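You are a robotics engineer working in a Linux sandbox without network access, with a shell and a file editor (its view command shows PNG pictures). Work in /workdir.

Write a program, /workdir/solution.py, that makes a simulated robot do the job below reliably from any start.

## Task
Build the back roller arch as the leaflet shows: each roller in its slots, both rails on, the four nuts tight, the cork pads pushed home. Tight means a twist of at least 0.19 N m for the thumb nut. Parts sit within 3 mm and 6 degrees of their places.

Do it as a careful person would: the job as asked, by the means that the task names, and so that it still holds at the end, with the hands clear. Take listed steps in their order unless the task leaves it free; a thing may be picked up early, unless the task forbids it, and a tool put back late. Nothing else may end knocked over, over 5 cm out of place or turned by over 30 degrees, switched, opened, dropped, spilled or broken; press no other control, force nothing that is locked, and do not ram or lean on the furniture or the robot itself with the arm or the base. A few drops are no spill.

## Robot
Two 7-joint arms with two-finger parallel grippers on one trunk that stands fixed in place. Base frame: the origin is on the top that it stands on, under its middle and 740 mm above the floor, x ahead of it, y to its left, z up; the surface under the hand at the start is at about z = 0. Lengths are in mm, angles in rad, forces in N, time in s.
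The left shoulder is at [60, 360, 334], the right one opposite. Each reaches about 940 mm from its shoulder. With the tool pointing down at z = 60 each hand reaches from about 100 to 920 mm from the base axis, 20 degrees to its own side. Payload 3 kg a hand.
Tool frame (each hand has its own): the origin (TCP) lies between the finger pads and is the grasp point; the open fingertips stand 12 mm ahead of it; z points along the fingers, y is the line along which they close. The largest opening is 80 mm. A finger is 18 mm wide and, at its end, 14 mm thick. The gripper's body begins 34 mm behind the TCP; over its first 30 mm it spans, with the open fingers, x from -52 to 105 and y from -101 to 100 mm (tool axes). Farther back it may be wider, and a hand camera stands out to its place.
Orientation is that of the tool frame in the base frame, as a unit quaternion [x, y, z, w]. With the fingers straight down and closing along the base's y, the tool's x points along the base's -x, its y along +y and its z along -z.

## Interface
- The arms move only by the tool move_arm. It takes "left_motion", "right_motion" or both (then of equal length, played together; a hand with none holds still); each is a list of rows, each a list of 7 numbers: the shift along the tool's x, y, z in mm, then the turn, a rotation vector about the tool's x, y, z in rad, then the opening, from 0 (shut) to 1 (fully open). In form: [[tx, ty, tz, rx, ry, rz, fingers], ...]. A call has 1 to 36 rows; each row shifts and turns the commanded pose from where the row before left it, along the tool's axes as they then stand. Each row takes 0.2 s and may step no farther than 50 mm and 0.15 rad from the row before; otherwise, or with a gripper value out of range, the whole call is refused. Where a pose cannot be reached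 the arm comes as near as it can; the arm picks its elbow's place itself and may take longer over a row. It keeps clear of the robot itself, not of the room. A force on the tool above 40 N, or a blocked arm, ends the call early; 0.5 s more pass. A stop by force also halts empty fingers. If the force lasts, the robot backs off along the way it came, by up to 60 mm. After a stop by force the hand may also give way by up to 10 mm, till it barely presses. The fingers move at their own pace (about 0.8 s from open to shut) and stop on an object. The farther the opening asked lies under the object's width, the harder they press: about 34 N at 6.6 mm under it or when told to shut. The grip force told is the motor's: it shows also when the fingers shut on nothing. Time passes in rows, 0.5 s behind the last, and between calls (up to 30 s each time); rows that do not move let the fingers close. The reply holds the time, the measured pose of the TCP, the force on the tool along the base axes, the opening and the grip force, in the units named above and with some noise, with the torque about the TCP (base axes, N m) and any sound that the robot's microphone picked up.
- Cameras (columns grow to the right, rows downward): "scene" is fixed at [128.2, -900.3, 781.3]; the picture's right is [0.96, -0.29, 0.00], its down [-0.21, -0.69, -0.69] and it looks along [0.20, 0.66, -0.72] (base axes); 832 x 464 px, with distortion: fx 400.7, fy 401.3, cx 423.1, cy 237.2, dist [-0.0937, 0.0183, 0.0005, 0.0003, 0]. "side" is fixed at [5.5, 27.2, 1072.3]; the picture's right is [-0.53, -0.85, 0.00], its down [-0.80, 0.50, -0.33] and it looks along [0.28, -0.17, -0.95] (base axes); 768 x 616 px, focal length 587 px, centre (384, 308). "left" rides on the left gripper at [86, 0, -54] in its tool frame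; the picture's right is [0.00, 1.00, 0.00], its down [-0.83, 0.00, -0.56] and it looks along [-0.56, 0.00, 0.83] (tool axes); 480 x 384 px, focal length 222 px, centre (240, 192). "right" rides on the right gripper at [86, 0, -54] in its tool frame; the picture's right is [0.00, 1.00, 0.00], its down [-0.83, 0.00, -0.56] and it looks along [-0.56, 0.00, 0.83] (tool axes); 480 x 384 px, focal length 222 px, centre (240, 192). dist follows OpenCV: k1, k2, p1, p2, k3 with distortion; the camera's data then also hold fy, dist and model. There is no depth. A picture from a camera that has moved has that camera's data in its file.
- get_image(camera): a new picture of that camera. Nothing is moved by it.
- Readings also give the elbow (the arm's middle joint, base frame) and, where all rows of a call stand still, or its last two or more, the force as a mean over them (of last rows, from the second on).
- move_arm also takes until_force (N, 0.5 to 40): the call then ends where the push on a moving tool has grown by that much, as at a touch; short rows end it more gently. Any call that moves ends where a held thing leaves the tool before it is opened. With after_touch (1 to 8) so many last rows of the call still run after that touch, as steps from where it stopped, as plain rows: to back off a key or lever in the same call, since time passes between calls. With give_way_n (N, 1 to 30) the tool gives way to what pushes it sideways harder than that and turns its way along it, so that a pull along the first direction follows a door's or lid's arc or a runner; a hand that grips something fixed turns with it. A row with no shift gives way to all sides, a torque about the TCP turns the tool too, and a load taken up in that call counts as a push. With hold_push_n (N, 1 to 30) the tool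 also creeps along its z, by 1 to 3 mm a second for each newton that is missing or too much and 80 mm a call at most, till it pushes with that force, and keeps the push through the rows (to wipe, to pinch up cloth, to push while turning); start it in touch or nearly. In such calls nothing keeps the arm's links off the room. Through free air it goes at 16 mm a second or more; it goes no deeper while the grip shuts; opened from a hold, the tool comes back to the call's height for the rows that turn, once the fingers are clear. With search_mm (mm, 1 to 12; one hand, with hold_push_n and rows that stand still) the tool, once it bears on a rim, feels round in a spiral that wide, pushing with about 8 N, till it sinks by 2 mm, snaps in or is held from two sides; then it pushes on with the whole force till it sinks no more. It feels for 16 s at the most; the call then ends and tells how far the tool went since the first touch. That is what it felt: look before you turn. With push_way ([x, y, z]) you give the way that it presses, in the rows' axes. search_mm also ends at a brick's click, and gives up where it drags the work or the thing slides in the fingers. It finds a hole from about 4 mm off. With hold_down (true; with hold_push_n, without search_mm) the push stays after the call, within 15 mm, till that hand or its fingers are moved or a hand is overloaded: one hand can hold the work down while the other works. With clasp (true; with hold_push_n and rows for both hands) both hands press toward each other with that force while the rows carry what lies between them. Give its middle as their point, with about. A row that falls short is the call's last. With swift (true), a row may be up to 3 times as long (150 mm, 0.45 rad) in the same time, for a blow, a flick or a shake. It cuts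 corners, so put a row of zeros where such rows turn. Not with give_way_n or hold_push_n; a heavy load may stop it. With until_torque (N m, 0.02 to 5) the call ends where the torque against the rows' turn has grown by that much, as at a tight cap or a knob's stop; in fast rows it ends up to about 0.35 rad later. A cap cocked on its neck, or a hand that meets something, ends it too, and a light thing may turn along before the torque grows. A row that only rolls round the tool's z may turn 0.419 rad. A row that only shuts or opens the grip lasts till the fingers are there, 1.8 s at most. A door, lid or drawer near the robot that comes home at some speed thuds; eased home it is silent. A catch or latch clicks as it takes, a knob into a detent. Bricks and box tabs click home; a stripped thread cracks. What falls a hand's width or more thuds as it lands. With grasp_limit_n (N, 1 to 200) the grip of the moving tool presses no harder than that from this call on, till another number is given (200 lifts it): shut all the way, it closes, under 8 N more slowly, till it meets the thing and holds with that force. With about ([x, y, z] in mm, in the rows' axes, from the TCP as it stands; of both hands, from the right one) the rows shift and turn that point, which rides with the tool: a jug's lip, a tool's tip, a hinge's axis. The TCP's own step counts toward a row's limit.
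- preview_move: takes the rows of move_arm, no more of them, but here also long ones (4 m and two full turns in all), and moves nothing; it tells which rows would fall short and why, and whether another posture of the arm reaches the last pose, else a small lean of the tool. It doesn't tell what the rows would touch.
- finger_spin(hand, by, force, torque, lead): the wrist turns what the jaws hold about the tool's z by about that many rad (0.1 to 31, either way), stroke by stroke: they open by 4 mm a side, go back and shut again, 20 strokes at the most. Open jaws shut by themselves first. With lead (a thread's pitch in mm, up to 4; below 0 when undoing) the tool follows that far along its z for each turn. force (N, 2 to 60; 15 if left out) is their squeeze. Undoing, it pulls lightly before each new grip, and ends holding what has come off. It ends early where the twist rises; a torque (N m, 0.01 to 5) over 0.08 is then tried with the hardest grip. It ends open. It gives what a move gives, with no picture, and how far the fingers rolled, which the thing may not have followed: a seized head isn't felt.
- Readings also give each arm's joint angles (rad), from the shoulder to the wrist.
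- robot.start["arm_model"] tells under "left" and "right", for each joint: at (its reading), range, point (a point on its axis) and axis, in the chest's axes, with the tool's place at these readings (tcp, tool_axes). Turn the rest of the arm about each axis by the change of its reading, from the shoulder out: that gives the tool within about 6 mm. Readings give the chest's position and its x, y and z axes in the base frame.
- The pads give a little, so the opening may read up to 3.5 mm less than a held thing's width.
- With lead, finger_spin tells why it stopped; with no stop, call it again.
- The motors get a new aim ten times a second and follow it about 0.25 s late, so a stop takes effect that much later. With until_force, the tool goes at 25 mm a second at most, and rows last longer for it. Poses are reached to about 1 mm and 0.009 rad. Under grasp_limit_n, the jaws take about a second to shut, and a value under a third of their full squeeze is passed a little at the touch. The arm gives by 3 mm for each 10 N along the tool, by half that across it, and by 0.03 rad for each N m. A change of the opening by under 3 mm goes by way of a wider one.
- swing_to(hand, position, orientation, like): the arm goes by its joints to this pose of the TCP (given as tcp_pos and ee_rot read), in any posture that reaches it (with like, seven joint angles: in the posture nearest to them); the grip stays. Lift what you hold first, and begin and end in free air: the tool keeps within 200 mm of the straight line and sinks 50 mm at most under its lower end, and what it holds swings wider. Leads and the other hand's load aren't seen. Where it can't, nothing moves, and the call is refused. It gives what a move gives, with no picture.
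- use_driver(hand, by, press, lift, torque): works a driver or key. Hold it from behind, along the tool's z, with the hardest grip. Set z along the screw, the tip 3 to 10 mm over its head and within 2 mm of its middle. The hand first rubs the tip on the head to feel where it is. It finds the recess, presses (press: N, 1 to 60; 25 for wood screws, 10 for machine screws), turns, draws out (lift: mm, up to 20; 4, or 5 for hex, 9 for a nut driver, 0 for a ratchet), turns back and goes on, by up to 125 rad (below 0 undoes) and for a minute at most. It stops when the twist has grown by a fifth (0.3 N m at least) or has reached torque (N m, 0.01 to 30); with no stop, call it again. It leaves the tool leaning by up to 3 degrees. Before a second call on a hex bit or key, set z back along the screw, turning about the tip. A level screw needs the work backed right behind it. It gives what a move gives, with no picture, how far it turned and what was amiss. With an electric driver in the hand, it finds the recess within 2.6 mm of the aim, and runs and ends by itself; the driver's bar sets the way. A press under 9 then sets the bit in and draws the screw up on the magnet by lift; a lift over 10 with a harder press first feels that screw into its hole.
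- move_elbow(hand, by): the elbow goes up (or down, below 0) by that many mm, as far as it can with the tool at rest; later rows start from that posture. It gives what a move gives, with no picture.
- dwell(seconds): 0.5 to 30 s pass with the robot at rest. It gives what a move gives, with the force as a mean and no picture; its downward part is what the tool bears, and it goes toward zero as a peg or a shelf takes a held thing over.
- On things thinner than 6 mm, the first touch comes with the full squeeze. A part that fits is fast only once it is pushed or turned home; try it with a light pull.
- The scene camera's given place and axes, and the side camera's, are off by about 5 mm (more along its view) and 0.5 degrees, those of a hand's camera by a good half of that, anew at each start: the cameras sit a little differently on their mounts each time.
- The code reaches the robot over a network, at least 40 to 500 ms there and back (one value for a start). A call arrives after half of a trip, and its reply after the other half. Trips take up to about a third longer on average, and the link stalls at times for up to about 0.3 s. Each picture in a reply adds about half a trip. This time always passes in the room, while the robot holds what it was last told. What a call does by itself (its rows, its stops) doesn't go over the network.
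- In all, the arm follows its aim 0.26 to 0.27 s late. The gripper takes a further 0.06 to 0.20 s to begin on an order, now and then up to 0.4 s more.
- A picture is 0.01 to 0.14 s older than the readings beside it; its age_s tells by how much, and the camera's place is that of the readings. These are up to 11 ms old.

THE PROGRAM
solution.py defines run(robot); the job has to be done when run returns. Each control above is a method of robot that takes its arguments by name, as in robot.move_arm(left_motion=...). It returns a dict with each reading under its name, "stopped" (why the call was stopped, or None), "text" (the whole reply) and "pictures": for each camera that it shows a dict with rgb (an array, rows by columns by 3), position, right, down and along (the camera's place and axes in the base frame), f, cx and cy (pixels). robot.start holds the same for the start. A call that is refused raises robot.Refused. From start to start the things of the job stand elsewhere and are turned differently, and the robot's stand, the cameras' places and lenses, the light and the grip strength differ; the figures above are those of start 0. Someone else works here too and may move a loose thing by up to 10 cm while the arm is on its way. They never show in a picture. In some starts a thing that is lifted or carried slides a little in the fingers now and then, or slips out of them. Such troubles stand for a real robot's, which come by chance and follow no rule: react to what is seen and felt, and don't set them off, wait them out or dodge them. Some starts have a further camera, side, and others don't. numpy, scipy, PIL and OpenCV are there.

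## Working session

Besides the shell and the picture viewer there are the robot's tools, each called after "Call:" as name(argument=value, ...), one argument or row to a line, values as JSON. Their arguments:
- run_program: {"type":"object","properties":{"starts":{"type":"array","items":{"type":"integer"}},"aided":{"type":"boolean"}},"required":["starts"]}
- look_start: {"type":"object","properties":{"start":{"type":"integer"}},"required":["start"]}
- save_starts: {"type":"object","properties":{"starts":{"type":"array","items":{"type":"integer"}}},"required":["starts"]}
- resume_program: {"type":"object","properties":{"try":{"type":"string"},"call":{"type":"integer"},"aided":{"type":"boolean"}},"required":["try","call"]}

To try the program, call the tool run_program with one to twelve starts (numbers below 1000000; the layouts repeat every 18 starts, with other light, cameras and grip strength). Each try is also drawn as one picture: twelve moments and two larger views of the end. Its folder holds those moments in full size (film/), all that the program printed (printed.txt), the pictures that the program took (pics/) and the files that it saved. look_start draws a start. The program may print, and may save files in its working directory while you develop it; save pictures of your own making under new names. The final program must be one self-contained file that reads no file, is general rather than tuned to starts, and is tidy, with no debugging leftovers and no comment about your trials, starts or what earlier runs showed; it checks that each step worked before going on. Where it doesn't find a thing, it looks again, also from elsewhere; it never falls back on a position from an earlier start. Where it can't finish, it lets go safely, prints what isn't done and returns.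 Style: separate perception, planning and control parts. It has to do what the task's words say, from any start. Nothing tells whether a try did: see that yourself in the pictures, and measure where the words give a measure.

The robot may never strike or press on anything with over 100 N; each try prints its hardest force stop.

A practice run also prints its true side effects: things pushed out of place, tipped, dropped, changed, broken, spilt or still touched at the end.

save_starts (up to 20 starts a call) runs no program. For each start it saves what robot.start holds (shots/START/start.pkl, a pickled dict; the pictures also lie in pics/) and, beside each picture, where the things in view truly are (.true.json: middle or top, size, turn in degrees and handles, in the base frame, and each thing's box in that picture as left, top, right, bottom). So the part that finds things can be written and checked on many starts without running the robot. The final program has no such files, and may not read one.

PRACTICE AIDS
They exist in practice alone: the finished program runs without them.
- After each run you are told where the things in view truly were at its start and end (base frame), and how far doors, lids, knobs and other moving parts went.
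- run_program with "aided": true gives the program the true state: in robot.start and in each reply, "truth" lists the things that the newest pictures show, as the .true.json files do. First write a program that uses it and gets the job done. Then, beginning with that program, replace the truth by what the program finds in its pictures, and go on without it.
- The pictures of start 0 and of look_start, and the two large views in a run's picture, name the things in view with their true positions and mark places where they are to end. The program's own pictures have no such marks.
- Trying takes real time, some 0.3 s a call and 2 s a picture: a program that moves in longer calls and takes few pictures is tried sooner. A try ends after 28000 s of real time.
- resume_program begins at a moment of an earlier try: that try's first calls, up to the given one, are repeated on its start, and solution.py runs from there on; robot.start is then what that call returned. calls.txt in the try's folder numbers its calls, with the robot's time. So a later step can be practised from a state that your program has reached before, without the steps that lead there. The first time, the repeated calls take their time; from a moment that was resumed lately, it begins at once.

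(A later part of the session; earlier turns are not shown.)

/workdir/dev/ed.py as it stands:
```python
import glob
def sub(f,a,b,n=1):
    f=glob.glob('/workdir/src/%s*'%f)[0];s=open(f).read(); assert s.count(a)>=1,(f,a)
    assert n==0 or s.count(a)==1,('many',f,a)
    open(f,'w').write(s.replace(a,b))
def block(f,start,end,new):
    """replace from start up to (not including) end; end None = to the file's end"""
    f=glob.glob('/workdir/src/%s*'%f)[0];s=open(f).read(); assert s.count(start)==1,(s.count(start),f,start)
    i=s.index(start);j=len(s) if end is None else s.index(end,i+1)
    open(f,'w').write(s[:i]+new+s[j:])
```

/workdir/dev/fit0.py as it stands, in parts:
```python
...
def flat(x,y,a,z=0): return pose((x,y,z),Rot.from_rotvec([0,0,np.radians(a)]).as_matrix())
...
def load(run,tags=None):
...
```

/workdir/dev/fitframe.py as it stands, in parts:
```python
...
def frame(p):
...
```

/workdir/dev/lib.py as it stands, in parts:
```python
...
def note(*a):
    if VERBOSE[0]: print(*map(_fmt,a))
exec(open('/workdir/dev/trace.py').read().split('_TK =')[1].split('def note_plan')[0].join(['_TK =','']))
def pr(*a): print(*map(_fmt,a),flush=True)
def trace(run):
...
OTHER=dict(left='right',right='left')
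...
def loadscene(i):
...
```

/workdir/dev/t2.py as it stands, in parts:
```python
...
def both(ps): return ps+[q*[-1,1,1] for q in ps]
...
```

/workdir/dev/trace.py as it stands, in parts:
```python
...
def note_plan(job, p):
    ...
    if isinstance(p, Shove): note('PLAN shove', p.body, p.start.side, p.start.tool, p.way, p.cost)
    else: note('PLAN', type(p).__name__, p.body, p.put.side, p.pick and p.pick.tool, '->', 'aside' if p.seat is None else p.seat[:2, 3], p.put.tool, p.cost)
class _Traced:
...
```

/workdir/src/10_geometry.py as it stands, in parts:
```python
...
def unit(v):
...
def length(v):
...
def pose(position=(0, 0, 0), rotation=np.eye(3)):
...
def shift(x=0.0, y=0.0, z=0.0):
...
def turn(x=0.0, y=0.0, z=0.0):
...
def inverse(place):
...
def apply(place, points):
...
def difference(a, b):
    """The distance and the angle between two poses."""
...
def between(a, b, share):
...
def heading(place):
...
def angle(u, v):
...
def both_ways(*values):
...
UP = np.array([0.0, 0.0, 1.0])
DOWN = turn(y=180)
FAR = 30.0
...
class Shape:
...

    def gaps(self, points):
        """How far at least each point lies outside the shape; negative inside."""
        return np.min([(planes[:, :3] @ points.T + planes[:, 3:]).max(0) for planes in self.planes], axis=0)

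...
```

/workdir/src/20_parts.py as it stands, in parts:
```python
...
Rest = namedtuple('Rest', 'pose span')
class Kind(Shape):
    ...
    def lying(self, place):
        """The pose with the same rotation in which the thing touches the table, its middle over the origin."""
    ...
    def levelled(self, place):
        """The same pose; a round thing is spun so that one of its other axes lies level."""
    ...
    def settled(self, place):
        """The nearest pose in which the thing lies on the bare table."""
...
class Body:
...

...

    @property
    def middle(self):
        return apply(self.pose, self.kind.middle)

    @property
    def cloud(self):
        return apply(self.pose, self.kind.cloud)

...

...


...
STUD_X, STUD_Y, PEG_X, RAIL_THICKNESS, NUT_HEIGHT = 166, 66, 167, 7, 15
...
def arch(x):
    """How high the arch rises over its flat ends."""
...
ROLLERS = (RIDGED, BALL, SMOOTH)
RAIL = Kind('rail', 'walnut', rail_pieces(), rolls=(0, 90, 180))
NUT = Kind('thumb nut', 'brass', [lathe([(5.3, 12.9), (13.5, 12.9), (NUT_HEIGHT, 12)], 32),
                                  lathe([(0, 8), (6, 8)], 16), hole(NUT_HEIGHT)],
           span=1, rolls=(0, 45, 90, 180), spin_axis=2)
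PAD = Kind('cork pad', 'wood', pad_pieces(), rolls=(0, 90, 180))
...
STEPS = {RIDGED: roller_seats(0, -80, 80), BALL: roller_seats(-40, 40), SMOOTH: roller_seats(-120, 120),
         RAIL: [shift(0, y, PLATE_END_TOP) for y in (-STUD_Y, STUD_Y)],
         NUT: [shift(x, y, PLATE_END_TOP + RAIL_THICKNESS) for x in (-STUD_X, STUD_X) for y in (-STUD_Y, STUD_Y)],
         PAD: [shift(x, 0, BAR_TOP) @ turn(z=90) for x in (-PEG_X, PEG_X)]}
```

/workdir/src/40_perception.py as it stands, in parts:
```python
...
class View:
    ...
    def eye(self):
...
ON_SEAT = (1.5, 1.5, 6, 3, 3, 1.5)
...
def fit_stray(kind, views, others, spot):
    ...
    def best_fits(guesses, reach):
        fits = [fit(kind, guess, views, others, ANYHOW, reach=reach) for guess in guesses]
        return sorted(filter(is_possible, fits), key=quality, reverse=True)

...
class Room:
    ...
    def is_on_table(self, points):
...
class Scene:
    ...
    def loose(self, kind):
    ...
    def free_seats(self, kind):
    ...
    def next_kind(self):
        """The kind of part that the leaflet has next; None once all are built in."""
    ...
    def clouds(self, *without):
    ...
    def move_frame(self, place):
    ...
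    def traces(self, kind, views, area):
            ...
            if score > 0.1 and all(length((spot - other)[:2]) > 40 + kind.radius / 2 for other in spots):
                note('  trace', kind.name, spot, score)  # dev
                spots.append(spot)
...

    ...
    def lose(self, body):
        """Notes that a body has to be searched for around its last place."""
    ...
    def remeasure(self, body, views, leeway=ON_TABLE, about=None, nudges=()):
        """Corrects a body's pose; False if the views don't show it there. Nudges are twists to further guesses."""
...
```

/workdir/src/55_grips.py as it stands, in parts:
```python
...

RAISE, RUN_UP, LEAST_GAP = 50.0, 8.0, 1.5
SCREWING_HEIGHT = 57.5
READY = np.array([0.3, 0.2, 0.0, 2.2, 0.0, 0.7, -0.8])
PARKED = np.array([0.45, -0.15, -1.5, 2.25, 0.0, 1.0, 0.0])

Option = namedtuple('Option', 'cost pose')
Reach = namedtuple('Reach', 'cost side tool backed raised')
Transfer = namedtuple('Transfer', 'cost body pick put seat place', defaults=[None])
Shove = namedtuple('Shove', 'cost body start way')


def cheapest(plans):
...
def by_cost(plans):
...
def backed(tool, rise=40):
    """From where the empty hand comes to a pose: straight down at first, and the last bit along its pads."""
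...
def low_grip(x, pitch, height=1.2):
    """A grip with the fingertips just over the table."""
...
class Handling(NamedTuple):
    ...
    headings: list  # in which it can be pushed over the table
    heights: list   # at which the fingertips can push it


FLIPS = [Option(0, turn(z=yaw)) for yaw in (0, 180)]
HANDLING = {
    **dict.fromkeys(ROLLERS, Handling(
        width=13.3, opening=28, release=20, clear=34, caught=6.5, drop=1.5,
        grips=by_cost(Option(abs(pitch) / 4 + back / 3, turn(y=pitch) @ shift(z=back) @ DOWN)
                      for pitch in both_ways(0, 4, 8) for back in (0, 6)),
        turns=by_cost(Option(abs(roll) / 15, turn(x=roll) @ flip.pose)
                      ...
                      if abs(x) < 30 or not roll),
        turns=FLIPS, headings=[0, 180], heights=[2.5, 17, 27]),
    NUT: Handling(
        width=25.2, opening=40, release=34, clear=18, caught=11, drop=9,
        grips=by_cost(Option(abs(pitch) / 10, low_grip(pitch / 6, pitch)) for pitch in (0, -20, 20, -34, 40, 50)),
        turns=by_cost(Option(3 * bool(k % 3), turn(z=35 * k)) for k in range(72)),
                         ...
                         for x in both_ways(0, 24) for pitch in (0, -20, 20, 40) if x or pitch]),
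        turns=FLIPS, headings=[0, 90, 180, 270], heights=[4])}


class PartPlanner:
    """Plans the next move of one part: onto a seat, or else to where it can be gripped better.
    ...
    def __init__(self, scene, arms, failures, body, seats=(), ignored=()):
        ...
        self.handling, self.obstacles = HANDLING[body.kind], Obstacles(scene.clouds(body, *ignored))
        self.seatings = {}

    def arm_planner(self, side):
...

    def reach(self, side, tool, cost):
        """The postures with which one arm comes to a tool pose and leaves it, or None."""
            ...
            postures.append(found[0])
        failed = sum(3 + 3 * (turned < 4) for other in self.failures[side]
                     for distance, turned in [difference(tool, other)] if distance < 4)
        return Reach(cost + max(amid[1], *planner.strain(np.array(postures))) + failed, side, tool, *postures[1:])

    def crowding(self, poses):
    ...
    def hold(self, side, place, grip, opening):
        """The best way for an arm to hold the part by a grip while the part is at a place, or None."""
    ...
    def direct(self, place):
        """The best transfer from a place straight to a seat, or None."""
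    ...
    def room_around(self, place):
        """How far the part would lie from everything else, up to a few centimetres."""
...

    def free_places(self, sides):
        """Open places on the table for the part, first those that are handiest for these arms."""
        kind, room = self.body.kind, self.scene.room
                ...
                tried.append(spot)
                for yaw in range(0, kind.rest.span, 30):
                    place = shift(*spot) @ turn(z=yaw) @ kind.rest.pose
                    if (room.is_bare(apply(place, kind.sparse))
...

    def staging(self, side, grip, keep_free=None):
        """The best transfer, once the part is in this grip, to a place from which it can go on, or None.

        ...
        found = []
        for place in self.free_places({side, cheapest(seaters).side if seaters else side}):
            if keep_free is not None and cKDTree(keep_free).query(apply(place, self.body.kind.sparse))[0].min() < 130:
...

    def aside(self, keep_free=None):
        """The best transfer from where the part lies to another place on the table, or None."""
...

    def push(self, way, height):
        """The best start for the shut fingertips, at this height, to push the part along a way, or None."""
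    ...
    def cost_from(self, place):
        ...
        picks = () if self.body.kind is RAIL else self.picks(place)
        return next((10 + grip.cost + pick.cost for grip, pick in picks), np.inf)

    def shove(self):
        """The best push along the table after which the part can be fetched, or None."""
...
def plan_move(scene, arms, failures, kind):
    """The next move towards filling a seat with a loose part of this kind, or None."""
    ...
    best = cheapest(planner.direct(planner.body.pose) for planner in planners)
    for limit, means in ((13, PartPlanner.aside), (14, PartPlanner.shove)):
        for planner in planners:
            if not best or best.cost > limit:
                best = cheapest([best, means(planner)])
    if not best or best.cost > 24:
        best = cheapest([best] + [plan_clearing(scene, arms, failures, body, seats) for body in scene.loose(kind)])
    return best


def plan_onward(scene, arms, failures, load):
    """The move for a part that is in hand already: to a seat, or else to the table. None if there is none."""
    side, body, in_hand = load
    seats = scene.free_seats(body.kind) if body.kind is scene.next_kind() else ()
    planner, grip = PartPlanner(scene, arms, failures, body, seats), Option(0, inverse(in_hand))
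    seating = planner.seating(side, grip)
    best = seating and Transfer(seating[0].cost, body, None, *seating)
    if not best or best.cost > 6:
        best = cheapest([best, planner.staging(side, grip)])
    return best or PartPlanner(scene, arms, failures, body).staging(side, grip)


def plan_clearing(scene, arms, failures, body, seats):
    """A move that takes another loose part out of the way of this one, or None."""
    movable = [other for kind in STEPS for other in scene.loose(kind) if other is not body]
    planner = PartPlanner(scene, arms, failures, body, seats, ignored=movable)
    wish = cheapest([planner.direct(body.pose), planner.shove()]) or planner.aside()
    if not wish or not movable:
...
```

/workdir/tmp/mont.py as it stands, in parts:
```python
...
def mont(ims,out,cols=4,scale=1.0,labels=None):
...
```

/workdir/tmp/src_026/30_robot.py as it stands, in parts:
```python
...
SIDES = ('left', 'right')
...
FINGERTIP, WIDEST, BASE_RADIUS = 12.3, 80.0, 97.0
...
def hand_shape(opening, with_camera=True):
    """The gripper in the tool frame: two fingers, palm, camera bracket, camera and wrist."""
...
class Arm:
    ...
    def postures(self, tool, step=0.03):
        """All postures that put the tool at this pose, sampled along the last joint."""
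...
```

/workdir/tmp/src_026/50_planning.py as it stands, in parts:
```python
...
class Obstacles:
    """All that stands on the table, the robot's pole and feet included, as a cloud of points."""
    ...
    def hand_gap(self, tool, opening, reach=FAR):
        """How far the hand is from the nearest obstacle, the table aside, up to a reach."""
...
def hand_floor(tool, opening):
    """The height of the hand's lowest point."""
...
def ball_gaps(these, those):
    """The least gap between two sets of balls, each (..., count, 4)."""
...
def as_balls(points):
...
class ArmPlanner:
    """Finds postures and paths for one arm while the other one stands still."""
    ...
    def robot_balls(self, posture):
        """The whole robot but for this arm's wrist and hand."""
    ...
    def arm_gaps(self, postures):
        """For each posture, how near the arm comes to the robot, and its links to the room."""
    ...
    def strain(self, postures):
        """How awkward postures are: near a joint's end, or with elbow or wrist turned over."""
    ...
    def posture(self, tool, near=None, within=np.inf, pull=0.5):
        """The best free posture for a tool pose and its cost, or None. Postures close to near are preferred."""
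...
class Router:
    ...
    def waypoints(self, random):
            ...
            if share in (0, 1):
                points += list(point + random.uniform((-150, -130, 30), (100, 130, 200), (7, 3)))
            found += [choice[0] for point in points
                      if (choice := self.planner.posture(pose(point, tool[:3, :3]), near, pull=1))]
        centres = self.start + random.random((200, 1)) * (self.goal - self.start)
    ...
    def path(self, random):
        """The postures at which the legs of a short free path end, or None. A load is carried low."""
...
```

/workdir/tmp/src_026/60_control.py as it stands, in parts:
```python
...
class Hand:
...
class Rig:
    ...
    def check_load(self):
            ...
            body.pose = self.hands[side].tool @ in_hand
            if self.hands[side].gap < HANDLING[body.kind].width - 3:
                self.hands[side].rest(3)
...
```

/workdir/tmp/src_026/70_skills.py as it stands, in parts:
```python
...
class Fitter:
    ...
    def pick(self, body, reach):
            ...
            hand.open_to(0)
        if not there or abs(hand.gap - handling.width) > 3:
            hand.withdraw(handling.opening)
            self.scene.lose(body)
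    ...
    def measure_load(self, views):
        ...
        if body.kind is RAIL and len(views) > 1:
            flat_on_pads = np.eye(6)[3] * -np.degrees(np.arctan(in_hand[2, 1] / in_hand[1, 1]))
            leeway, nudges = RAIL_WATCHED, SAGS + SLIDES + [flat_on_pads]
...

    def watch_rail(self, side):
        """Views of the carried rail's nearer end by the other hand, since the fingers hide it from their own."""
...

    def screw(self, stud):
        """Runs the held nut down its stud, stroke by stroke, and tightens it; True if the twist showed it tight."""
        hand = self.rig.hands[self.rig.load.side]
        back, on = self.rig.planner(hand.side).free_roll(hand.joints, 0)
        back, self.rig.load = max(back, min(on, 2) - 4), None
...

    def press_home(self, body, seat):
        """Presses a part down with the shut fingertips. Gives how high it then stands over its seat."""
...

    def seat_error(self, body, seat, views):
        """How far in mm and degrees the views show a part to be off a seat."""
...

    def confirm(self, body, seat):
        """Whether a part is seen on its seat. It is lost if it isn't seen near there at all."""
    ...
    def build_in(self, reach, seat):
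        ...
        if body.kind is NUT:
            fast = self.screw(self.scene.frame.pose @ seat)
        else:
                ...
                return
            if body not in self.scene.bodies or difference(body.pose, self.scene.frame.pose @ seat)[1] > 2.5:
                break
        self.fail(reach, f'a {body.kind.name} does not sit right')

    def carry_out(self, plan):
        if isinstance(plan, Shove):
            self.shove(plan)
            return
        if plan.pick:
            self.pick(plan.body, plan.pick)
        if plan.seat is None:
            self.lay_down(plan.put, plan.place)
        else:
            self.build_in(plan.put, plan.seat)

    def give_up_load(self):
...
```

```bash
cd /workdir; cat > tmp/e2.py <<'E'
import sys; sys.path.insert(0,'/workdir/dev')
from ed import *
sub('40',"return sorted(filter(is_possible, fits), key=quality, reverse=True)","return sorted(filter(is_possible, fits), key=lambda found: -found.support * found.colour)")
sub('40',"                note('  trace', kind.name, spot, score)  # dev","                if len(spots) < 2: note('  trace', kind.name, spot, score)  # dev")
sub('55',"RAISE, RUN_UP, LEAST_GAP = 50.0, 8.0, 1.5","RAISE, RUN_UP, STAND_OFF, LEAST_GAP = 50.0, 8.0, 80.0, 1.5")
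sub('55','''Transfer = namedtuple('Transfer', 'cost body pick put seat place', defaults=[None])
Shove = namedtuple('Shove', 'cost body start way')
''','''Meeting = namedtuple('Meeting', 'cost side tool joints backed')
Transfer = namedtuple('Transfer', 'cost body pick put seat place', defaults=3 * [None])
Shove = namedtuple('Shove', 'cost body start way')
Handover = namedtuple('Handover', 'cost body give take place')
''')
sub('55','''    heights: list   # at which the fingertips can push it
''','''    heights: list   # at which the fingertips can push it
    rescues: list = ()  # grips on its side or underside, from which it is passed to the other hand
    thickness: float = 0.0  # between the fingers that hold it by a grip on its side
''')
sub('55','''        turns=FLIPS, headings=[0, 180], heights=[2.5, 17, 27]),''','''        turns=FLIPS, headings=[0, 180], heights=[2.5, 17, 27], thickness=6.5,
        rescues=by_cost(Option(cost + abs(pitch) / 20, shift(x, 0, arch(x) + RAIL_THICKNESS / 2) @ turn(y=slope)
                               @ turn(x=roll) @ shift(z=-9) @ low_grip(0, pitch))
                        for x, slope, cost in ((55, 13, 0), (-55, -13, 0.5), (90, 21, 2), (-90, -21, 2.5))
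                        for roll in (90, 180, 270) for pitch in (0, 20, -20, 40))),''')
sub('55','''        turns=FLIPS, headings=[0, 90, 180, 270], heights=[4])}
''','''        turns=FLIPS, headings=[0, 90, 180, 270], heights=[4], thickness=27.6,
        rescues=by_cost(Option(abs(pitch) / 20, shift(z=14) @ turn(x=roll) @ shift(z=-14) @ low_grip(x, pitch, 2))
                        for x, pitch in ((26, 20), (26, 40), (-26, -20), (-26, -33), (0, 0))
                        for roll in (90, 180, 270)))}


def grip_width(kind, in_hand):
    """How far apart the fingers are with a part at this pose between them."""
    return HANDLING[kind].thickness if abs(kind.levelled(in_hand)[1, 2]) > 0.7 and HANDLING[kind].rescues else HANDLING[kind].width


def way_down(kind, in_hand):
    """The pose in which a part in an odd grip can be laid on the table: a nut as upright as can be, others flat."""
    places = [turn(y=pitch) @ DOWN @ in_hand for pitch in range(-32, 49, 2)]
    place = kind.lying(max(places, key=lambda place: place[2, 2] if kind is NUT else -abs(place[2, 0])))
    return shift(z=max(0, 1.2 - hand_floor(place @ inverse(in_hand), 0))) @ place


def nut_rescues(place):
    """Grips across a nut that lies at a place in any way, first those by which it can be turned farthest upright."""
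    knurl, lowest = apply(place, (0, 0, 10)), max(0, apply(place, NUT.corners)[:, 2].min())
    floor, grips = shift(*knurl[:2], lowest) @ turn(z=heading(NUT.levelled(place))), []
    for yaw, pitch, height in itertools.product((90, -90), (50, 40, 20, 0, -20, -34), (1.2, 3.5)):
        grip = inverse(place) @ floor @ turn(z=yaw) @ low_grip(0, pitch, height)
        tilt = angle(way_down(NUT, inverse(grip))[:3, 2], UP)
        grips.append(Option(5 * (tilt > 22) + 5 * (tilt > 102) + tilt / 15 + abs(pitch) / 40 + height / 2, grip))
    return by_cost(grips)


def hands_gap(a, b, opening):
    """How far apart two hands at these tool poses are."""
    hand = hand_shape(opening)
    return hand.gaps(apply(inverse(a) @ b, hand.sparse)).min()
''')
sub('55',"    return HANDLING[kind].thickness if abs(kind.levelled(in_hand)[1, 2]) > 0.7 and HANDLING[kind].rescues else HANDLING[kind].width","    handling = HANDLING[kind]\n    return handling.thickness if handling.rescues and abs(in_hand[1, 2]) > 0.7 else handling.width")
sub('55',"grips=by_cost(Option(abs(pitch) / 10, low_grip(pitch / 6, pitch)) for pitch in (0, -20, 20, -34, 40, 50)),","grips=by_cost(Option(abs(pitch) / 10, low_grip(min(pitch / 6, 6), pitch)) for pitch in (0, -20, 20, -34, 40, 50)),")
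sub('55',"        self.seatings = {}\n","        self.seatings, self.handovers = {}, {}\n")
sub('55','''    def free_places(self, sides):
        """Open places on the table for the part, first those that are handiest for these arms."""''','''    def free_places(self, sides, rest):
        """Open places on the table for the part at this rest, first those that are handiest for these arms."""''')
sub('55','''                for yaw in range(0, kind.rest.span, 30):
                    place = shift(*spot) @ turn(z=yaw) @ kind.rest.pose''','''                for yaw in range(0, rest.span, 30):
                    place = shift(*spot) @ turn(z=yaw) @ rest.pose''')
sub('55',"self.free_places({side, cheapest(seaters).side if seaters else side}):","self.free_places({side, cheapest(seaters).side if seaters else side}, self.body.kind.rest):")
sub('55','''    def push(self, way, height):''','''    def meeting(self, side, tool, other_joints):
        """An arm's postures at a tool pose in the air and drawn back from it, clear of the other arm, or None."""
        if min(self.obstacles.hand_gap(tool, WIDEST), hand_floor(tool, WIDEST)) < FAR:
            return None
        planner = ArmPlanner(self.arms[side], READY, self.obstacles, self.arms[OTHER[side]], other_joints)
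        back = planner.posture(tool @ shift(z=-STAND_OFF), pull=0.1)
        there = back and self.arm_planner(side).posture(tool, back[0], within=0.6, pull=3)
        return there and Meeting(max(back[1], planner.strain(there[0])), side, tool, there[0], back[0])

    def takers(self, side, grip):
        """The other hand's best grips on the part that leave room for this one."""
        options = []
        for other, flip in itertools.product(self.handling.grips, FLIPS):
            gap = min(hands_gap(grip.pose @ shift(z=-mine), flip.pose @ other.pose @ shift(z=-its), self.handling.opening)
                      for mine, its in ((0, 0), (40, 0), (0, 40)))
            if gap > 22:
                seating = self.seating(OTHER[side], other)
                options.append(Option(other.cost + 150 / gap + min(seating[0].cost if seating else 5, 5), flip.pose @ other.pose))
        return by_cost(options)[:4]

    def handover(self, side, grip):
        """The best way to pass the part from this grip to the other hand, or None."""
        if (side, id(grip)) in self.handovers:
            return self.handovers[side, id(grip)]
        best, takers = None, self.takers(side, grip)
        spots = sorted(itertools.product((330, 450), (0, -120, 120), (230, 330)),
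                       key=lambda spot: spot[2] + abs(spot[1]) / 4 - self.obstacles.gaps((*spot[:2], 60), 100))
        for spot in spots if takers else ():
            for yaw, roll in itertools.product(range(0, 360, 45), range(0, 360, 45)):
                place = shift(*spot) @ turn(z=yaw) @ turn(x=roll)
                if (place @ grip.pose)[2, 2] > 0.1 or place[2, 2] < -0.1 or self.room_around(place) < FAR:
                    continue
                give, part = self.meeting(side, place @ grip.pose, PARKED), as_balls(apply(place, self.body.kind.sparse))
                for cost, taker in takers if give else ():
                    take = self.meeting(OTHER[side], place @ taker, give.joints)
                    if take and all(ball_gaps(part, self.arm_planner(one.side).robot_balls(one.joints)) > FAR
                                    for one in (give, take)):
                        best = cheapest([best, Handover(cost + (give.cost + take.cost) / 3, self.body, give, take, place)])
            if best:
                break
        self.handovers[side, id(grip)] = best
        return best

    def rescue(self, place):
        """The best way to pick the part up from a place where it has fallen, with no plan yet for after, or None."""
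        best, is_nut = None, self.body.kind is NUT
        for grip, side in itertools.product(nut_rescues(place) if is_nut else self.handling.rescues, SIDES):
            cost = 10 + grip.cost
            if (not best or cost < best.cost) and (pick := self.hold(side, place, grip, self.handling.opening)):
                if not is_nut:
                    cost += handover.cost / 3 if (handover := self.handover(side, grip)) else 12
                best = cheapest([best, Transfer(cost + pick.cost / 2, self.body, pick)])
        return best

    def tumble(self, side, grip):
        """The best transfer that lays the part down, though not upright, where it is easy to pick up, or None."""
        found = []
        for place in self.free_places({side}, Rest(way_down(self.body.kind, inverse(grip.pose)), 360)):
            put = self.hold(side, shift(z=3) @ place, grip, self.handling.opening)
            if put and (onward := self.rescue(self.body.kind.settled(place))):
                found.append(Transfer(put.cost + onward.cost, self.body, None, put, None, place))
            if len(found) >= 8:
                break
        return cheapest(found)

    def push(self, way, height):''')
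sub('55','''        return next((10 + grip.cost + pick.cost for grip, pick in picks), np.inf)
''','''        for grip, pick in picks:
            return 10 + grip.cost + pick.cost
        return onward.cost if place[2, 2] < 0.9 and (onward := self.rescue(place)) else np.inf
''')
sub('55','''    for limit, means in ((13, PartPlanner.aside), (14, PartPlanner.shove)):
        for planner in planners:
            if not best or best.cost > limit:
                best = cheapest([best, means(planner)])
''','''    for planner in planners:
        if not best or best.cost > 13:
            best = cheapest([best, planner.aside()])
    for planner in planners:
        if (not best or best.cost > 13) and planner.body.has_fallen:
            best = cheapest([best, planner.rescue(planner.body.pose)])
    for planner in planners:
        if not best or best.cost > (24 if planner.body.has_fallen else 14):
            best = cheapest([best, planner.shove()])
''')
block('55','def plan_onward(','def plan_clearing(','''def plan_onward(scene, arms, failures, load):
    """The move for a part that is in hand already: to a seat, to the other hand or to the table, or None."""
    side, body, in_hand = load
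    seats = scene.free_seats(body.kind) if body.kind is scene.next_kind() else ()
    planner, grip = PartPlanner(scene, arms, failures, body, seats), Option(0, inverse(in_hand))
    if planner.handling.rescues and in_hand[2, 2] > -0.5:
        return planner.handover(side, grip) or planner.tumble(side, grip)
    seating = planner.seating(side, grip)
    best = seating and Transfer(seating[0].cost, body, None, *seating)
    if not best or best.cost > 6:
        best = cheapest([best, planner.staging(side, grip)])
    return best or PartPlanner(scene, arms, failures, body).staging(side, grip) or planner.tumble(side, grip)


''')
sub('55',"    wish = cheapest([planner.direct(body.pose), planner.shove()]) or planner.aside()","    wish = cheapest([planner.direct(body.pose), planner.shove()]) or planner.aside() or planner.rescue(body.pose)")
sub('55','''        failed = sum(3 + 3 * (turned < 4) for other in self.failures[side]
                     for distance, turned in [difference(tool, other)] if distance < 4)
        return Reach(cost + max(amid[1], *planner.strain(np.array(postures))) + failed, side, tool, *postures[1:])
''','''        cost += max(amid[1], *planner.strain(np.array(postures))) + self.mistrust(side, tool)
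        return Reach(cost, side, tool, *postures[1:])
''')
sub('55','''    def reach(self, side, tool, cost):''','''    def mistrust(self, side, tool):
        return sum(3 + 3 * (turned < 4) for other in self.failures[side]
                   for distance, turned in [difference(tool, other)] if distance < 4)

    def reach(self, side, tool, cost):''')
sub('55',"Meeting(max(back[1], planner.strain(there[0])), side, tool, there[0], back[0])","Meeting(max(back[1], planner.strain(there[0])) + 3 * self.mistrust(side, tool),\n                                 side, tool, there[0], back[0])")
sub('20','''    def gaps(self, points):
        return self.kind.gaps(''','''    @property
    def has_fallen(self):
        """Whether it lies otherwise than upright on the table."""
        return self.kind not in ROLLERS and (self.pose[2, 2] < 0.99 or self.pose[2, 3] > 2)

    def gaps(self, points):
        return self.kind.gaps(''')
sub('60',"self.hands[side].gap < HANDLING[body.kind].width - 3","self.hands[side].gap < grip_width(body.kind, in_hand) - 3")
sub('70',"        if not there or abs(hand.gap - handling.width) > 3:\n            hand.withdraw","        if not there or abs(hand.gap - grip_width(body.kind, inverse(tool) @ body.pose)) > 3:\n            hand.withdraw")
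sub('70',"flat_on_pads = np.eye(6)[3] * -np.degrees(np.arctan(in_hand[2, 1] / in_hand[1, 1]))","flat_on_pads = np.eye(6)[3] * (45 - (np.degrees(np.arctan2(in_hand[2, 1], in_hand[1, 1])) + 45) % 90)")
sub('70','''    def watch_rail(self, side):''','''    def hand_over(self, plan):
        """Passes the carried part to the other hand."""
        giver, taker, body = self.rig.hands[plan.give.side], self.rig.hands[plan.take.side], plan.body
        opening, away = HANDLING[body.kind].opening + 8, shift(z=-STAND_OFF)
        self.go(plan.give, plan.give.tool, plan.give.joints)
        taker.open_to(opening)
        if not self.rig.travel(taker.side, plan.take.tool @ away, plan.take.backed):
            self.fail(plan.take, 'an arm found no way')
        self.measure_load(self.rig.glance(body.middle))
        tool = body.pose @ inverse(plan.place) @ plan.take.tool
        there = taker.move(tool @ shift(z=-45), step=10) and taker.creep(tool, force=4, speed=20)
        if there:
            taker.open_to(0)
        taken = there and abs(taker.gap - HANDLING[body.kind].width) < 3
        if taken:
            self.rig.take(taker.side, body, tool)
        emptied = giver if taken else taker
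        emptied.open_to(opening)
        emptied.move(emptied.aim @ away, step=10)
        self.rig.check_load()
        if not taken:
            self.fail(plan.take, f'a {body.kind.name} could not be handed over')

    def watch_rail(self, side):''')
sub('70','''        if isinstance(plan, Shove):
            self.shove(plan)
            return
        if plan.pick:
            self.pick(plan.body, plan.pick)
        if plan.seat is None:
            self.lay_down(plan.put, plan.place)
        else:
            self.build_in(plan.put, plan.seat)
''','''        {Transfer: self.transfer, Shove: self.shove, Handover: self.hand_over}[type(plan)](plan)
''')
sub('70','''    def carry_out(self, plan):''','''    def transfer(self, plan):
        """Picks a part up, puts it somewhere, or both. One that is laid down after a mishap is looked at anew."""
        if plan.pick:
            self.pick(plan.body, plan.pick)
        if plan.seat is not None:
            self.build_in(plan.put, plan.seat)
        elif plan.put:
            self.lay_down(plan.put, plan.place)
            if not plan.pick:
                self.scene.lose(plan.body)

    def carry_out(self, plan):''')
# nut: screw again
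sub('70','''    def screw(self, stud):
        """Runs the held nut down its stud, stroke by stroke, and tightens it; True if the twist showed it tight."""
        hand = self.rig.hands[self.rig.load.side]
''','''    def screw(self, hand, stud):
        """Runs the nut between the fingers down its stud and tightens it; True if the twist showed it tight."""
''')
sub('70','''    def press_home(self''','''    def screw_again(self, reach, stud):
        """Goes back to a nut that is on its stud but not yet down or tight."""
        hand = self.rig.hands[reach.side]
        hand.open_to(HANDLING[NUT].release)
        self.go(reach, backed(reach.tool), reach.backed)
        if hand.creep(reach.tool):
            return self.screw(hand, stud)
        hand.withdraw(HANDLING[NUT].release)
        return False

    def press_home(self''')
block('70','''            fast = self.screw(self.scene.frame.pose @ seat)''','''            if body not in self.scene.bodies or difference''','''            fast = self.screw(self.rig.hands[reach.side], self.scene.frame.pose @ seat)
        else:
            self.let_go(HANDLING[body.kind].release)
        body.pose = self.scene.frame.pose @ seat
        for attempt in range(1 if body.kind in ROLLERS else 3):
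            if body.kind is PAD or (attempt and body.kind is RAIL):
                self.press_home(body, seat)
            elif attempt:
                fast = self.screw_again(reach, self.scene.frame.pose @ seat)
            if self.confirm(body, seat) and (fast or attempt == 2):
                body.pose, body.seat = self.scene.frame.pose @ seat, seat
                if not fast:
                    print('A thumb nut is down, but its twist could not be shown to be enough.')
                return
''')
sub('70',"difference(body.pose, self.scene.frame.pose @ seat)[1] > 2.5:\n                break","self.offset(body, seat)[1] > (6 if body.kind is NUT else 2.5):\n                break")
block('70','    def seat_error(','    def confirm(','''    def offset(self, body, seat):
        """How far in mm and degrees a part is off a seat."""
        place, axis = self.scene.frame.pose @ seat, body.kind.spin_axis
        if axis is not None:
            return difference(place, body.pose)[0], angle(place[:3, axis], body.pose[:3, axis])
        ends = [(x, 0, 0) for x in both_ways(0.8 * body.kind.radius)]
        return length(apply(body.pose, ends) - apply(place, ends)).max(), difference(place, body.pose)[1]

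    def seat_error(self, body, seat, views):
        """How far the views show a part to be off a seat."""
        place = self.scene.frame.pose @ seat
        body.pose, body.seat = place, None
        seen = self.scene.remeasure(body, views, ON_SEAT, place, [np.eye(6)[2] * z for z in (5, 10, 17)])
        return self.offset(body, seat) if seen else (np.inf, np.inf)

''')
E
python3 tmp/e2.py
python3 - <<'E'
s=open('/workdir/dev/trace.py').read()
s=s.replace("""    else: note('PLAN', type(p)""","""    elif isinstance(p, Handover): note('PLAN handover', p.give.side, p.give.tool, p.take.tool, p.cost)
    elif not p.put: note('PLAN rescue', p.body, p.pick.side, p.pick.tool, p.cost)
    else: note('PLAN', type(p)""")
open('/workdir/dev/trace.py','w').write(s)
E
cat > dev/t49.py <<'E'
from lib import *
# offline: chains of plans for fallen parts
rng=np.random.default_rng(int(sys.argv[1]))
for i in map(int,sys.argv[2:]):
  for kind,roll in ((NUT,45),(NUT,90),(NUT,180),(PAD,90),(PAD,180),(RAIL,90),(RAIL,180)):
    S,arms=loadscene(i);F={s:[] for s in SIDES}
    for k in STEPS:
        L=S.loose(k)
        for b,seat in list(zip(L,STEPS[k]))[:len(L)-(k is kind)]: b.seat=seat
        if k is kind: break
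    S.move_frame(S.frame.pose);b=S.loose(kind)[0];P=PartPlanner(S,arms,F,b)
    while True:
        b.pose=shift(*rng.uniform((150,-650),(620,350)))@turn(z=rng.uniform(0,360))@kind.lying(turn(x=roll))
        if P.room_around(b.pose)>3 and S.room.is_on_table(b.cloud): break
    out=[];t0=time.time();load=None;J={s:PARKED for s in SIDES}
    for step in range(9):
        p=plan_onward(S,arms,F,load) if load else plan_move(S,arms,F,kind)
        if not p: out.append('NONE');break
        if isinstance(p,Shove): out.append('shove');p.body.pose=shift(*p.way)@p.body.pose;continue
        if isinstance(p,Handover):
            g,t=p.give,p.take
            r1=route(ArmPlanner(arms[g.side],J[g.side],Obstacles(S.clouds(b)),arms[t.side],PARKED),g.joints,20,apply(load.in_hand,kind.sparse)[::2],rng)
            b.pose=p.place;r2=route(ArmPlanner(arms[t.side],PARKED,Obstacles(S.clouds()),arms[g.side],g.joints),t.backed,40,np.zeros((0,3)),rng)
            r3=route(ArmPlanner(arms[g.side],g.backed,Obstacles(S.clouds()),arms[t.side],t.joints),PARKED,40,np.zeros((0,3)),rng)
            out.append('hand%.0f%s'%(p.cost,[r and len(r) for r in (r1,r2,r3)]));load=Load(t.side,b,inverse(t.tool)@p.place);continue
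        if p.pick: load=Load(p.pick.side,p.body,inverse(p.pick.tool)@p.body.pose);J[p.pick.side]=p.pick.raised
        if p.seat is not None: out.append('SEAT');break
        if not p.put: out.append('resc%.0f'%p.cost);continue
        out.append('lay%.0f'%angle(p.place[:3,2],UP));p.body.pose=p.body.kind.settled(p.place);load=None
    pr(i,kind.name,roll,*out,'%.0fs'%(time.time()-t0))
E
cd dev; (python3 t49.py 0 0 3 > ../tmp/a.txt 2>&1 &  python3 t49.py 1 5 9 >../tmp/b.txt 2>&1; wait); cat ../tmp/a.txt ../tmp/b.txt
```

```text
0 thumb nut 45 lay0 SEAT 1s
0 thumb nut 90 resc14 lay22 SEAT 17s
0 thumb nut 180 resc23 lay98 resc13 lay22 SEAT 6s
0 cork pad 90 shove resc22 lay90 resc19 hand19[3, 2, 3] lay0 SEAT 12s
0 cork pad 180 resc17 hand17[3, None, 2] lay0 SEAT 3s
0 rail 90 resc15 hand13[3, 2, None] lay0 SEAT 10s
0 rail 180 resc19 hand14[3, None, None] SEAT 5s
3 thumb nut 45 NONE 29s
3 thumb nut 90 shove resc21 lay62 lay0 SEAT 32s
3 thumb nut 180 resc26 lay98 resc13 lay22 SEAT 47s
3 cork pad 90 resc18 hand19[2, 2, 4] lay0 SEAT 3s
3 cork pad 180 resc17 hand17[2, 2, 3] lay0 SEAT 4s
3 rail 90 resc15 hand12[None, 3, 2] lay0 SEAT 9s
3 rail 180 resc15 hand12[2, 2, 2] SEAT 9s
5 thumb nut 45 lay0 SEAT 3s
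5 thumb nut 90 NONE 25s
5 thumb nut 180 resc24 lay98 resc13 lay22 SEAT 98s
5 cork pad 90 NONE 4s
5 cork pad 180 resc17 hand17[2, 3, 2] lay0 SEAT 3s
5 rail 90 resc16 hand11[3, 2, 3] SEAT 5s
5 rail 180 resc15 hand12[4, 2, None] SEAT 8s
9 thumb nut 45 NONE 10s
9 thumb nut 90 resc13 lay22 SEAT 19s
9 thumb nut 180 resc34 lay108 resc12 lay8 SEAT 43s
9 cork pad 90 resc22 lay90 resc19 hand20[1, None, 2] lay0 SEAT 5s
9 cork pad 180 NONE 1s
9 rail 90 resc15 hand12[3, 2, 2] lay0 SEAT 11s
9 rail 180 resc16 hand12[2, None, None] SEAT 8s
```

```bash
cd /workdir; cat > tmp/e3.py <<'E'
import sys; sys.path.insert(0,'/workdir/dev')
from ed import *
sub('50',"""                points += list(point + random.uniform((-150, -130, 30), (100, 130, 200), (7, 3)))
""","""                points += list(point + random.uniform((-150, -130, 30), (100, 130, 200), (7, 3)))
                points += list(apply(tool, [(0, 0, -70), (0, 0, -160)])) if tool[2, 2] > -0.9 else []
""")
sub('55',"5 * (tilt > 22) + 5 * (tilt > 102) + tilt / 15","5 * (tilt > 22) + 5 * (tilt > 102) + tilt / 12")
E
python3 tmp/e3.py; cd dev; sed -i "s/out=\[\];t0/out=[b.middle[:2].round()];t0/; s/if not p: out.append('NONE');break/if not p: out.append('NONE');cv2.imwrite('..\/tmp\/n%d_%s%d.png'%(i,kind.name[-3:],roll),topview(S,0.33,[b.cloud]));break/" t49.py
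python3 - <<'E'
s=open('/workdir/dev/t49.py').read()
s=s.replace("            out.append('hand%.0f","""            if not(r1 and r2 and r3): pr('   g',g.tool,g.joints,'t',t.tool,t.joints)
            out.append('hand%.0f""")
s=s.replace("    out=[b.mid","    if os.environ.get('K') and kind.name[-3:] not in os.environ['K']: continue\n    out=[b.mid").replace("    while True:","    rng=np.random.default_rng([int(sys.argv[1]),i,roll,len(kind.name)])\n    while True:")
open('/workdir/dev/t49.py','w').write(s)
E
export K=padrail; (python3 t49.py 0 0 3 7 11 > ../tmp/a.txt 2>&1 &  python3 t49.py 1 5 9 13 15 >../tmp/b.txt 2>&1; wait); cat ../tmp/a.txt ../tmp/b.txt
```

```text
0 cork pad 90 [ 218. -354.] NONE 3s
0 cork pad 180 [440. 209.] resc17 hand17[2, 2, 2] lay0 SEAT 5s
   g <419.3 -91.3 236.8|111.0 -20.0 -0.0> [ 0.7   0.39  0.25  1.76 -0.18  1.35 -3.32] t <396.0 22.0 230.0|90.0 0.0 90.0> [ 1.15  0.19  0.07  2.54 -1.9   1.44 -1.97]
0 rail 90 [563.  34.] resc17 hand10[None, None, 2] SEAT 5s
   g <384.8 35.1 230.0|-173.0 0.0 90.0> [-0.94  1.6   1.47  2.61  0.79  0.03 -0.89] t <308.0 54.0 230.0|180.0 0.0 -90.0> [-0.01 -0.11  0.43  2.94  1.99  1.49 -1.28]
0 rail 180 [ 512. -519.] resc15 hand12[5, 2, None] SEAT 10s
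3 cork pad 90 [186. 182.] resc22 lay90 resc18 hand19[2, 2, 3] lay0 SEAT 6s
   g <422.6 108.7 230.0|-155.0 0.0 90.0> [-0.35  0.75  1.02  2.15  1.3   1.   -0.98] t <456.7 149.1 230.0|-155.0 0.0 -90.0> [-1.45  1.61  1.05  2.83 -0.9  -0.31  0.4 ]
3 cork pad 180 [266. 241.] resc17 hand17[2, None, 2] lay0 SEAT 4s
3 rail 90 [ 185. -622.] resc15 hand11[3, 3, 2] lay0 SEAT 11s
   g <384.8 155.1 230.0|-173.0 0.0 90.0> [-0.51  1.7   1.58  2.21  1.45 -0.08 -1.55] t <308.0 174.0 230.0|180.0 0.0 -90.0> [ 0.23 -0.16 -0.34  3.    1.46  1.55 -1.28]
3 rail 180 [ 610. -520.] resc16 hand13[4, 2, None] SEAT 6s
7 cork pad 90 [ 221. -344.] NONE 4s
   g <422.6 108.7 230.0|-155.0 0.0 90.0> [-0.35  0.75  1.02  2.15  1.3   1.   -0.98] t <456.7 149.1 230.0|-155.0 0.0 -90.0> [-1.45  1.61  1.05  2.83 -0.9  -0.31  0.4 ]
7 cork pad 180 [238. 285.] resc17 hand17[2, None, 2] lay0 SEAT 4s
   g <505.0 78.0 234.5|-167.0 -0.0 0.0> [ 0.59  0.33  0.2   1.89 -0.08  0.93 -2.54] t <390.0 75.7 230.0|-180.0 0.0 90.0> [ 1.07  0.63 -0.05  1.78 -0.67  2.17  1.12]
7 rail 90 [ 497. -457.] resc15 hand13[3, None, 3] lay0 SEAT 10s
   g <361.2 95.7 230.0|179.0 0.0 -90.0> [-0.23 -0.01  0.44  2.82  1.75  1.51 -1.25] t <472.0 66.0 230.0|-180.0 0.0 90.0> [-0.79  1.63  1.51  2.36  0.89 -0.   -0.98]
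7 rail 180 [539.  28.] resc19 hand12[None, 4, 3] SEAT 4s
11 cork pad 90 [ 205. -385.] NONE 5s
11 cork pad 180 [468. -15.] resc16 hand15[2, 4, 2] lay0 SEAT 4s
11 rail 90 [258. 302.] resc15 hand12[3, 2, 2] lay0 SEAT 8s
   g <384.8 35.1 230.0|-173.0 0.0 90.0> [-0.94  1.6   1.47  2.61  0.79  0.03 -0.89] t <308.0 54.0 230.0|180.0 0.0 -90.0> [-0.01 -0.11  0.43  2.94  1.99  1.49 -1.28]
11 rail 180 [489.  34.] resc15 hand13[4, 2, None] SEAT 8s
5 cork pad 90 [ 523. -539.] resc18 hand19[3, 2, 3] lay0 SEAT 3s
   g <422.6 108.7 230.0|-155.0 0.0 90.0> [-0.35  0.75  1.02  2.15  1.3   1.   -0.98] t <456.7 149.1 230.0|-155.0 0.0 -90.0> [-1.45  1.61  1.05  2.83 -0.9  -0.31  0.4 ]
5 cork pad 180 [454. 246.] resc17 hand17[2, None, 3] lay0 SEAT 5s
   g <383.2 -60.5 261.2|-135.0 21.0 -90.0> [ 1.52  0.28 -0.29  2.31 -1.15  1.74  1.39] t <466.0 15.1 283.9|-135.0 -0.0 -6.0> [ 0.08  0.08  0.63  2.1  -0.06  1.09 -1.61]
5 rail 90 [193. 195.] resc16 hand11[2, 2, None] SEAT 7s
   g <384.8 35.1 230.0|-173.0 0.0 90.0> [-0.94  1.6   1.47  2.61  0.79  0.03 -0.89] t <308.0 54.0 230.0|180.0 0.0 -90.0> [-0.01 -0.11  0.43  2.94  1.99  1.49 -1.28]
5 rail 180 [ 546. -578.] resc15 hand12[5, 2, None] SEAT 8s
9 cork pad 90 [524. 249.] resc18 hand19[4, 2, 3] lay0 SEAT 3s
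   g <422.6 108.7 230.0|25.0 0.0 -90.0> [-0.68  1.57  1.39  2.25  0.19  0.44 -3.47] t <456.7 149.1 230.0|-155.0 0.0 -90.0> [-1.45  1.61  1.05  2.83 -0.9  -0.31  0.4 ]
9 cork pad 180 [189.  64.] shove resc17 hand18[2, None, None] lay0 SEAT 8s
9 rail 90 [ 595. -132.] NONE 3s
9 rail 180 [ 228. -126.] resc18 hand11[5, 1, 2] SEAT 5s
   g <436.0 28.2 233.2|-90.0 -33.0 -0.0> [ 0.16  0.53  0.89  1.8  -0.65  1.59 -3.44] t <433.6 -26.6 230.0|130.0 0.0 90.0> [ 1.93  0.69 -0.81  2.05 -0.99  1.41  0.85]
13 cork pad 90 [ 524. -362.] resc18 hand18[2, None, 3] lay0 SEAT 3s
   g <422.6 -11.3 230.0|-155.0 0.0 90.0> [-0.59  0.56  0.97  2.33  1.23  1.24 -1.01] t <457.4 26.5 230.0|45.0 0.0 90.0> [-1.08  1.42  1.34  2.63  2.77  0.79  0.34]
13 cork pad 180 [ 391. -340.] resc18 hand20[3, None, 2] lay0 SEAT 3s
   g <407.9 -35.7 272.0|-135.0 13.0 -90.0> [ 1.58  0.34 -0.4   2.21 -1.16  1.71  1.18] t <492.4 42.4 274.3|-135.0 0.0 0.0> [ 0.8   0.03 -0.17  2.19  0.01  0.92 -1.73]
13 rail 90 [237. 283.] resc15 hand13[2, 2, None] NONE 9s
   g <386.5 -134.0 230.0|38.0 0.0 -90.0> [ 0.37  0.32 -0.28  2.34  1.1   1.89  1.96] t <427.4 -66.3 230.0|45.0 0.0 90.0> [-0.77  1.51  1.33  2.55  2.86  1.01  0.22]
13 rail 180 [176. 278.] resc16 hand15[3, None, 2] SEAT 6s
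   g <436.0 -28.2 233.2|90.0 -33.0 0.0> [ 0.16  0.53  0.89  1.8  -0.65  1.59 -3.44] t <433.6 26.6 230.0|-130.0 0.0 -90.0> [ 1.93  0.69 -0.81  2.05 -0.99  1.41  0.85]
15 cork pad 90 [179. 139.] resc21 hand18[None, None, 2] lay0 SEAT 3s
15 cork pad 180 [ 207. -275.] NONE 9s
15 rail 90 [ 240. -238.] NONE 2s
15 rail 180 [410. 281.] resc18 hand12[3, 2, 3] SEAT 3s
```

```bash
cd /workdir; cat > tmp/e4.py <<'E'
import sys; sys.path.insert(0,'/workdir/dev')
from ed import *
sub('55',"50.0, 8.0, 80.0, 1.5","50.0, 8.0, 110.0, 1.5")
block('55','    def meeting(','    def rescue(','''    def meeting(self, side, tool, other_joints=PARKED):
        """An arm's postures at a tool pose in the air and drawn back from it, clear of the other arm, or None."""
        if min(self.obstacles.hand_gap(tool, WIDEST), hand_floor(tool, WIDEST)) < FAR:
            return None
        planner = ArmPlanner(self.arms[side], READY, self.obstacles, self.arms[OTHER[side]], other_joints)
        back = planner.posture(tool @ shift(z=-STAND_OFF), pull=0.1)
        there = back and self.arm_planner(side).posture(tool, back[0], within=0.7, pull=3)
        if not there:
            return None
        cost = max(back[1], planner.strain(there[0])) + 60 / planner.arm_gaps(back[0][None])[0] - 2
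        return Meeting(cost + self.mistrust(side, tool), side, tool, there[0], back[0])

    def takers(self, side, grip):
        """The other hand's best grips that are a quarter turn nearer to the part's top and leave room for this one."""
        options, from_below = [], grip.pose[2, 2] > 0.5
        others = [other for other in self.handling.rescues if other.pose[2, 2] < 0.5] if from_below else self.handling.grips
        for other, flip in itertools.product(others, FLIPS):
            taker = flip.pose @ other.pose
            gap = min(hands_gap(grip.pose @ shift(z=-mine), taker @ shift(z=-its), self.handling.opening)
                      for mine, its in ((0, 0), (40, 0), (0, 40)))
            if gap > 22:
                seating = not from_below and self.seating(OTHER[side], other)
                options.append(Option(other.cost + 150 / gap + min(seating[0].cost if seating else 3, 3), taker))
        return by_cost(options)[:6]

    def handovers(self, side, grip, taker):
        """Ways to pass the part between two grips, with both hands pointing inwards, ahead and down."""
        mine, its = grip.pose[:3, 2], taker.pose[:3, 2]
        up, leftwards = -unit(mine + its), unit(its - mine) * (1 if side == 'left' else -1)
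        centred = inverse(pose(between(grip.pose, taker.pose, 0.5)[:3, 3],
                               np.column_stack([np.cross(leftwards, up), leftwards, up])))
        for spot, lean, yaw in itertools.product(MEETING_SPOTS, (0, 25, 50), (0, -25, 25)):
            place = shift(*spot) @ turn(z=yaw) @ turn(y=-lean) @ centred
            give = self.room_around(place) >= FAR and self.meeting(side, place @ grip.pose)
            take = give and self.meeting(OTHER[side], place @ taker.pose, give.joints)
            give = take and self.meeting(side, place @ grip.pose, take.joints)
            part = as_balls(apply(place, self.body.kind.sparse))
            if give and all(ball_gaps(part, self.arm_planner(one.side).robot_balls(one.joints)) > 50 for one in (give, take)):
                yield Handover(taker.cost + give.cost + take.cost + spot[2] / 100, self.body, give, take, place)

    def handover(self, side, grip):
        """The best way to pass the part from this grip to the other hand, or None."""
        if (side, id(grip)) not in self.passes:
            self.passes[side, id(grip)] = cheapest(way for taker in self.takers(side, grip)
                                                   for way in self.handovers(side, grip, taker))
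        return self.passes[side, id(grip)]

''')
sub('55',"self.seatings, self.handovers = {}, {}","self.seatings, self.passes = {}, {}")
sub('55',"SCREWING_HEIGHT = 57.5\n","SCREWING_HEIGHT = 57.5\nMEETING_SPOTS = [(300, 0, 200), (420, 0, 200), (320, 0, 320), (440, 0, 320)]\n")
E
python3 tmp/e4.py; cd dev; export K=padrail; (python3 t49.py 0 0 3 7 11 > ../tmp/a.txt 2>&1 &  python3 t49.py 1 5 9 13 15 >../tmp/b.txt 2>&1; wait); cat ../tmp/a.txt ../tmp/b.txt | cut -c1-200; python3 -c "
from lib import *
fs=sorted(glob.glob('../tmp/n[0-9]*_*.png'));mont([cv2.imread(f) for f in fs],'../tmp/m.png',2,0.8,[f[7:-4] for f in fs])"
```

```text
0 cork pad 90 [ 218. -354.] NONE 3s
0 cork pad 180 [440. 209.] resc18 hand17[2, 2, 2] hand22[2, 2, 2] lay0 SEAT 9s
   g <358.4 42.0 329.4|-141.6 -14.7 46.8> [ 1.34 -0.62 -0.59  2.95  0.13 -0.08 -1.79] t <281.6 -42.0 310.6|37.7 -13.9 47.0> [ 0.84 -0.54 -0.14  2.78  1.    0.92 -0.71]
0 rail 90 [563.  34.] resc17 hand12[None, 1, 2] lay0 SEAT 12s
0 rail 180 [ 512. -519.] resc16 hand12[2, 2, 1] hand16[3, 2, 2] lay0 SEAT 23s
3 cork pad 90 [186. 182.] resc22 lay90 resc19 hand22[1, 2, 2] lay0 SEAT 7s
3 cork pad 180 [266. 241.] resc18 hand17[2, 2, 2] hand22[2, 2, 2] lay0 SEAT 6s
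3 rail 90 [ 185. -622.] resc16 hand13[3, 2, 2] lay0 SEAT 26s
3 rail 180 [ 610. -520.] resc16 hand12[3, 2, 1] hand16[3, 2, 2] lay0 SEAT 21s
7 cork pad 90 [ 221. -344.] NONE 4s
7 cork pad 180 [238. 285.] resc17 hand17[2, 2, 2] hand22[2, 2, 2] lay0 SEAT 7s
7 rail 90 [ 497. -457.] resc16 hand15[2, 2, 2] lay0 SEAT 17s
   g <382.4 36.8 323.8|-155.0 -0.0 45.0> [ 1.29 -0.5  -0.43  2.83  0.69  0.03 -2.57] t <257.6 -36.8 316.2|15.0 9.8 44.1> [ 0.95 -0.62 -0.16  2.82  0.91  0.84  0.01]
7 rail 180 [539.  28.] resc19 hand11[None, 2, 2] hand15[2, 2, 2] lay0 SEAT 9s
11 cork pad 90 [ 205. -385.] NONE 5s
11 cork pad 180 [468. -15.] resc17 hand17[2, 2, 2] hand22[2, 2, 2] lay0 SEAT 5s
11 rail 90 [258. 302.] resc16 hand15[3, 2, 2] lay0 SEAT 15s
11 rail 180 [489.  34.] resc16 hand12[2, 2, 1] hand17[3, 1, 2] lay0 SEAT 31s
5 cork pad 90 [ 523. -539.] resc20 hand22[2, 2, 2] lay0 SEAT 3s
5 cork pad 180 [454. 246.] resc17 hand17[1, 2, 2] hand22[2, 2, 2] lay0 SEAT 8s
5 rail 90 [193. 195.] resc17 hand13[1, 2, 2] lay0 SEAT 21s
5 rail 180 [ 546. -578.] resc16 hand12[3, 2, 1] hand16[3, 2, 2] lay0 SEAT 24s
9 cork pad 90 [524. 249.] resc19 hand22[2, 2, 2] lay0 SEAT 3s
9 cork pad 180 [189.  64.] shove resc19 hand17[2, 2, 2] hand22[2, 2, 2] lay0 SEAT 21s
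9 rail 90 [ 595. -132.] NONE 2s
9 rail 180 [ 228. -126.] resc18 hand11[2, 2, 2] hand16[3, 2, 2] lay0 SEAT 17s
13 cork pad 90 [ 524. -362.] resc20 hand22[2, 2, 2] lay0 SEAT 3s
13 cork pad 180 [ 391. -340.] resc17 hand17[2, 2, 2] hand22[2, 2, 2] lay0 SEAT 6s
13 rail 90 [237. 283.] resc16 hand15[2, 2, 2] NONE 23s
13 rail 180 [176. 278.] resc16 hand12[1, 2, 1] hand17[2, 1, 2] lay0 SEAT 18s
   g <337.4 21.2 318.0|-158.1 -28.2 49.7> [ 1.29 -0.55 -0.48  2.78  1.3   0.4  -2.87] t <302.6 -21.2 322.0|-164.2 21.5 -52.2> [ 1.66 -0.84 -0.8   2.95  0.63  0.06 -3.41]
15 cork pad 90 [179. 139.] resc23 hand22[None, 2, 2] lay0 SEAT 2s
15 cork pad 180 [ 207. -275.] NONE 11s
15 rail 90 [ 240. -238.] NONE 2s
15 rail 180 [410. 281.] resc18 hand11[2, 1, 2] hand16[2, 1, 2] lay0 SEAT 9s
```

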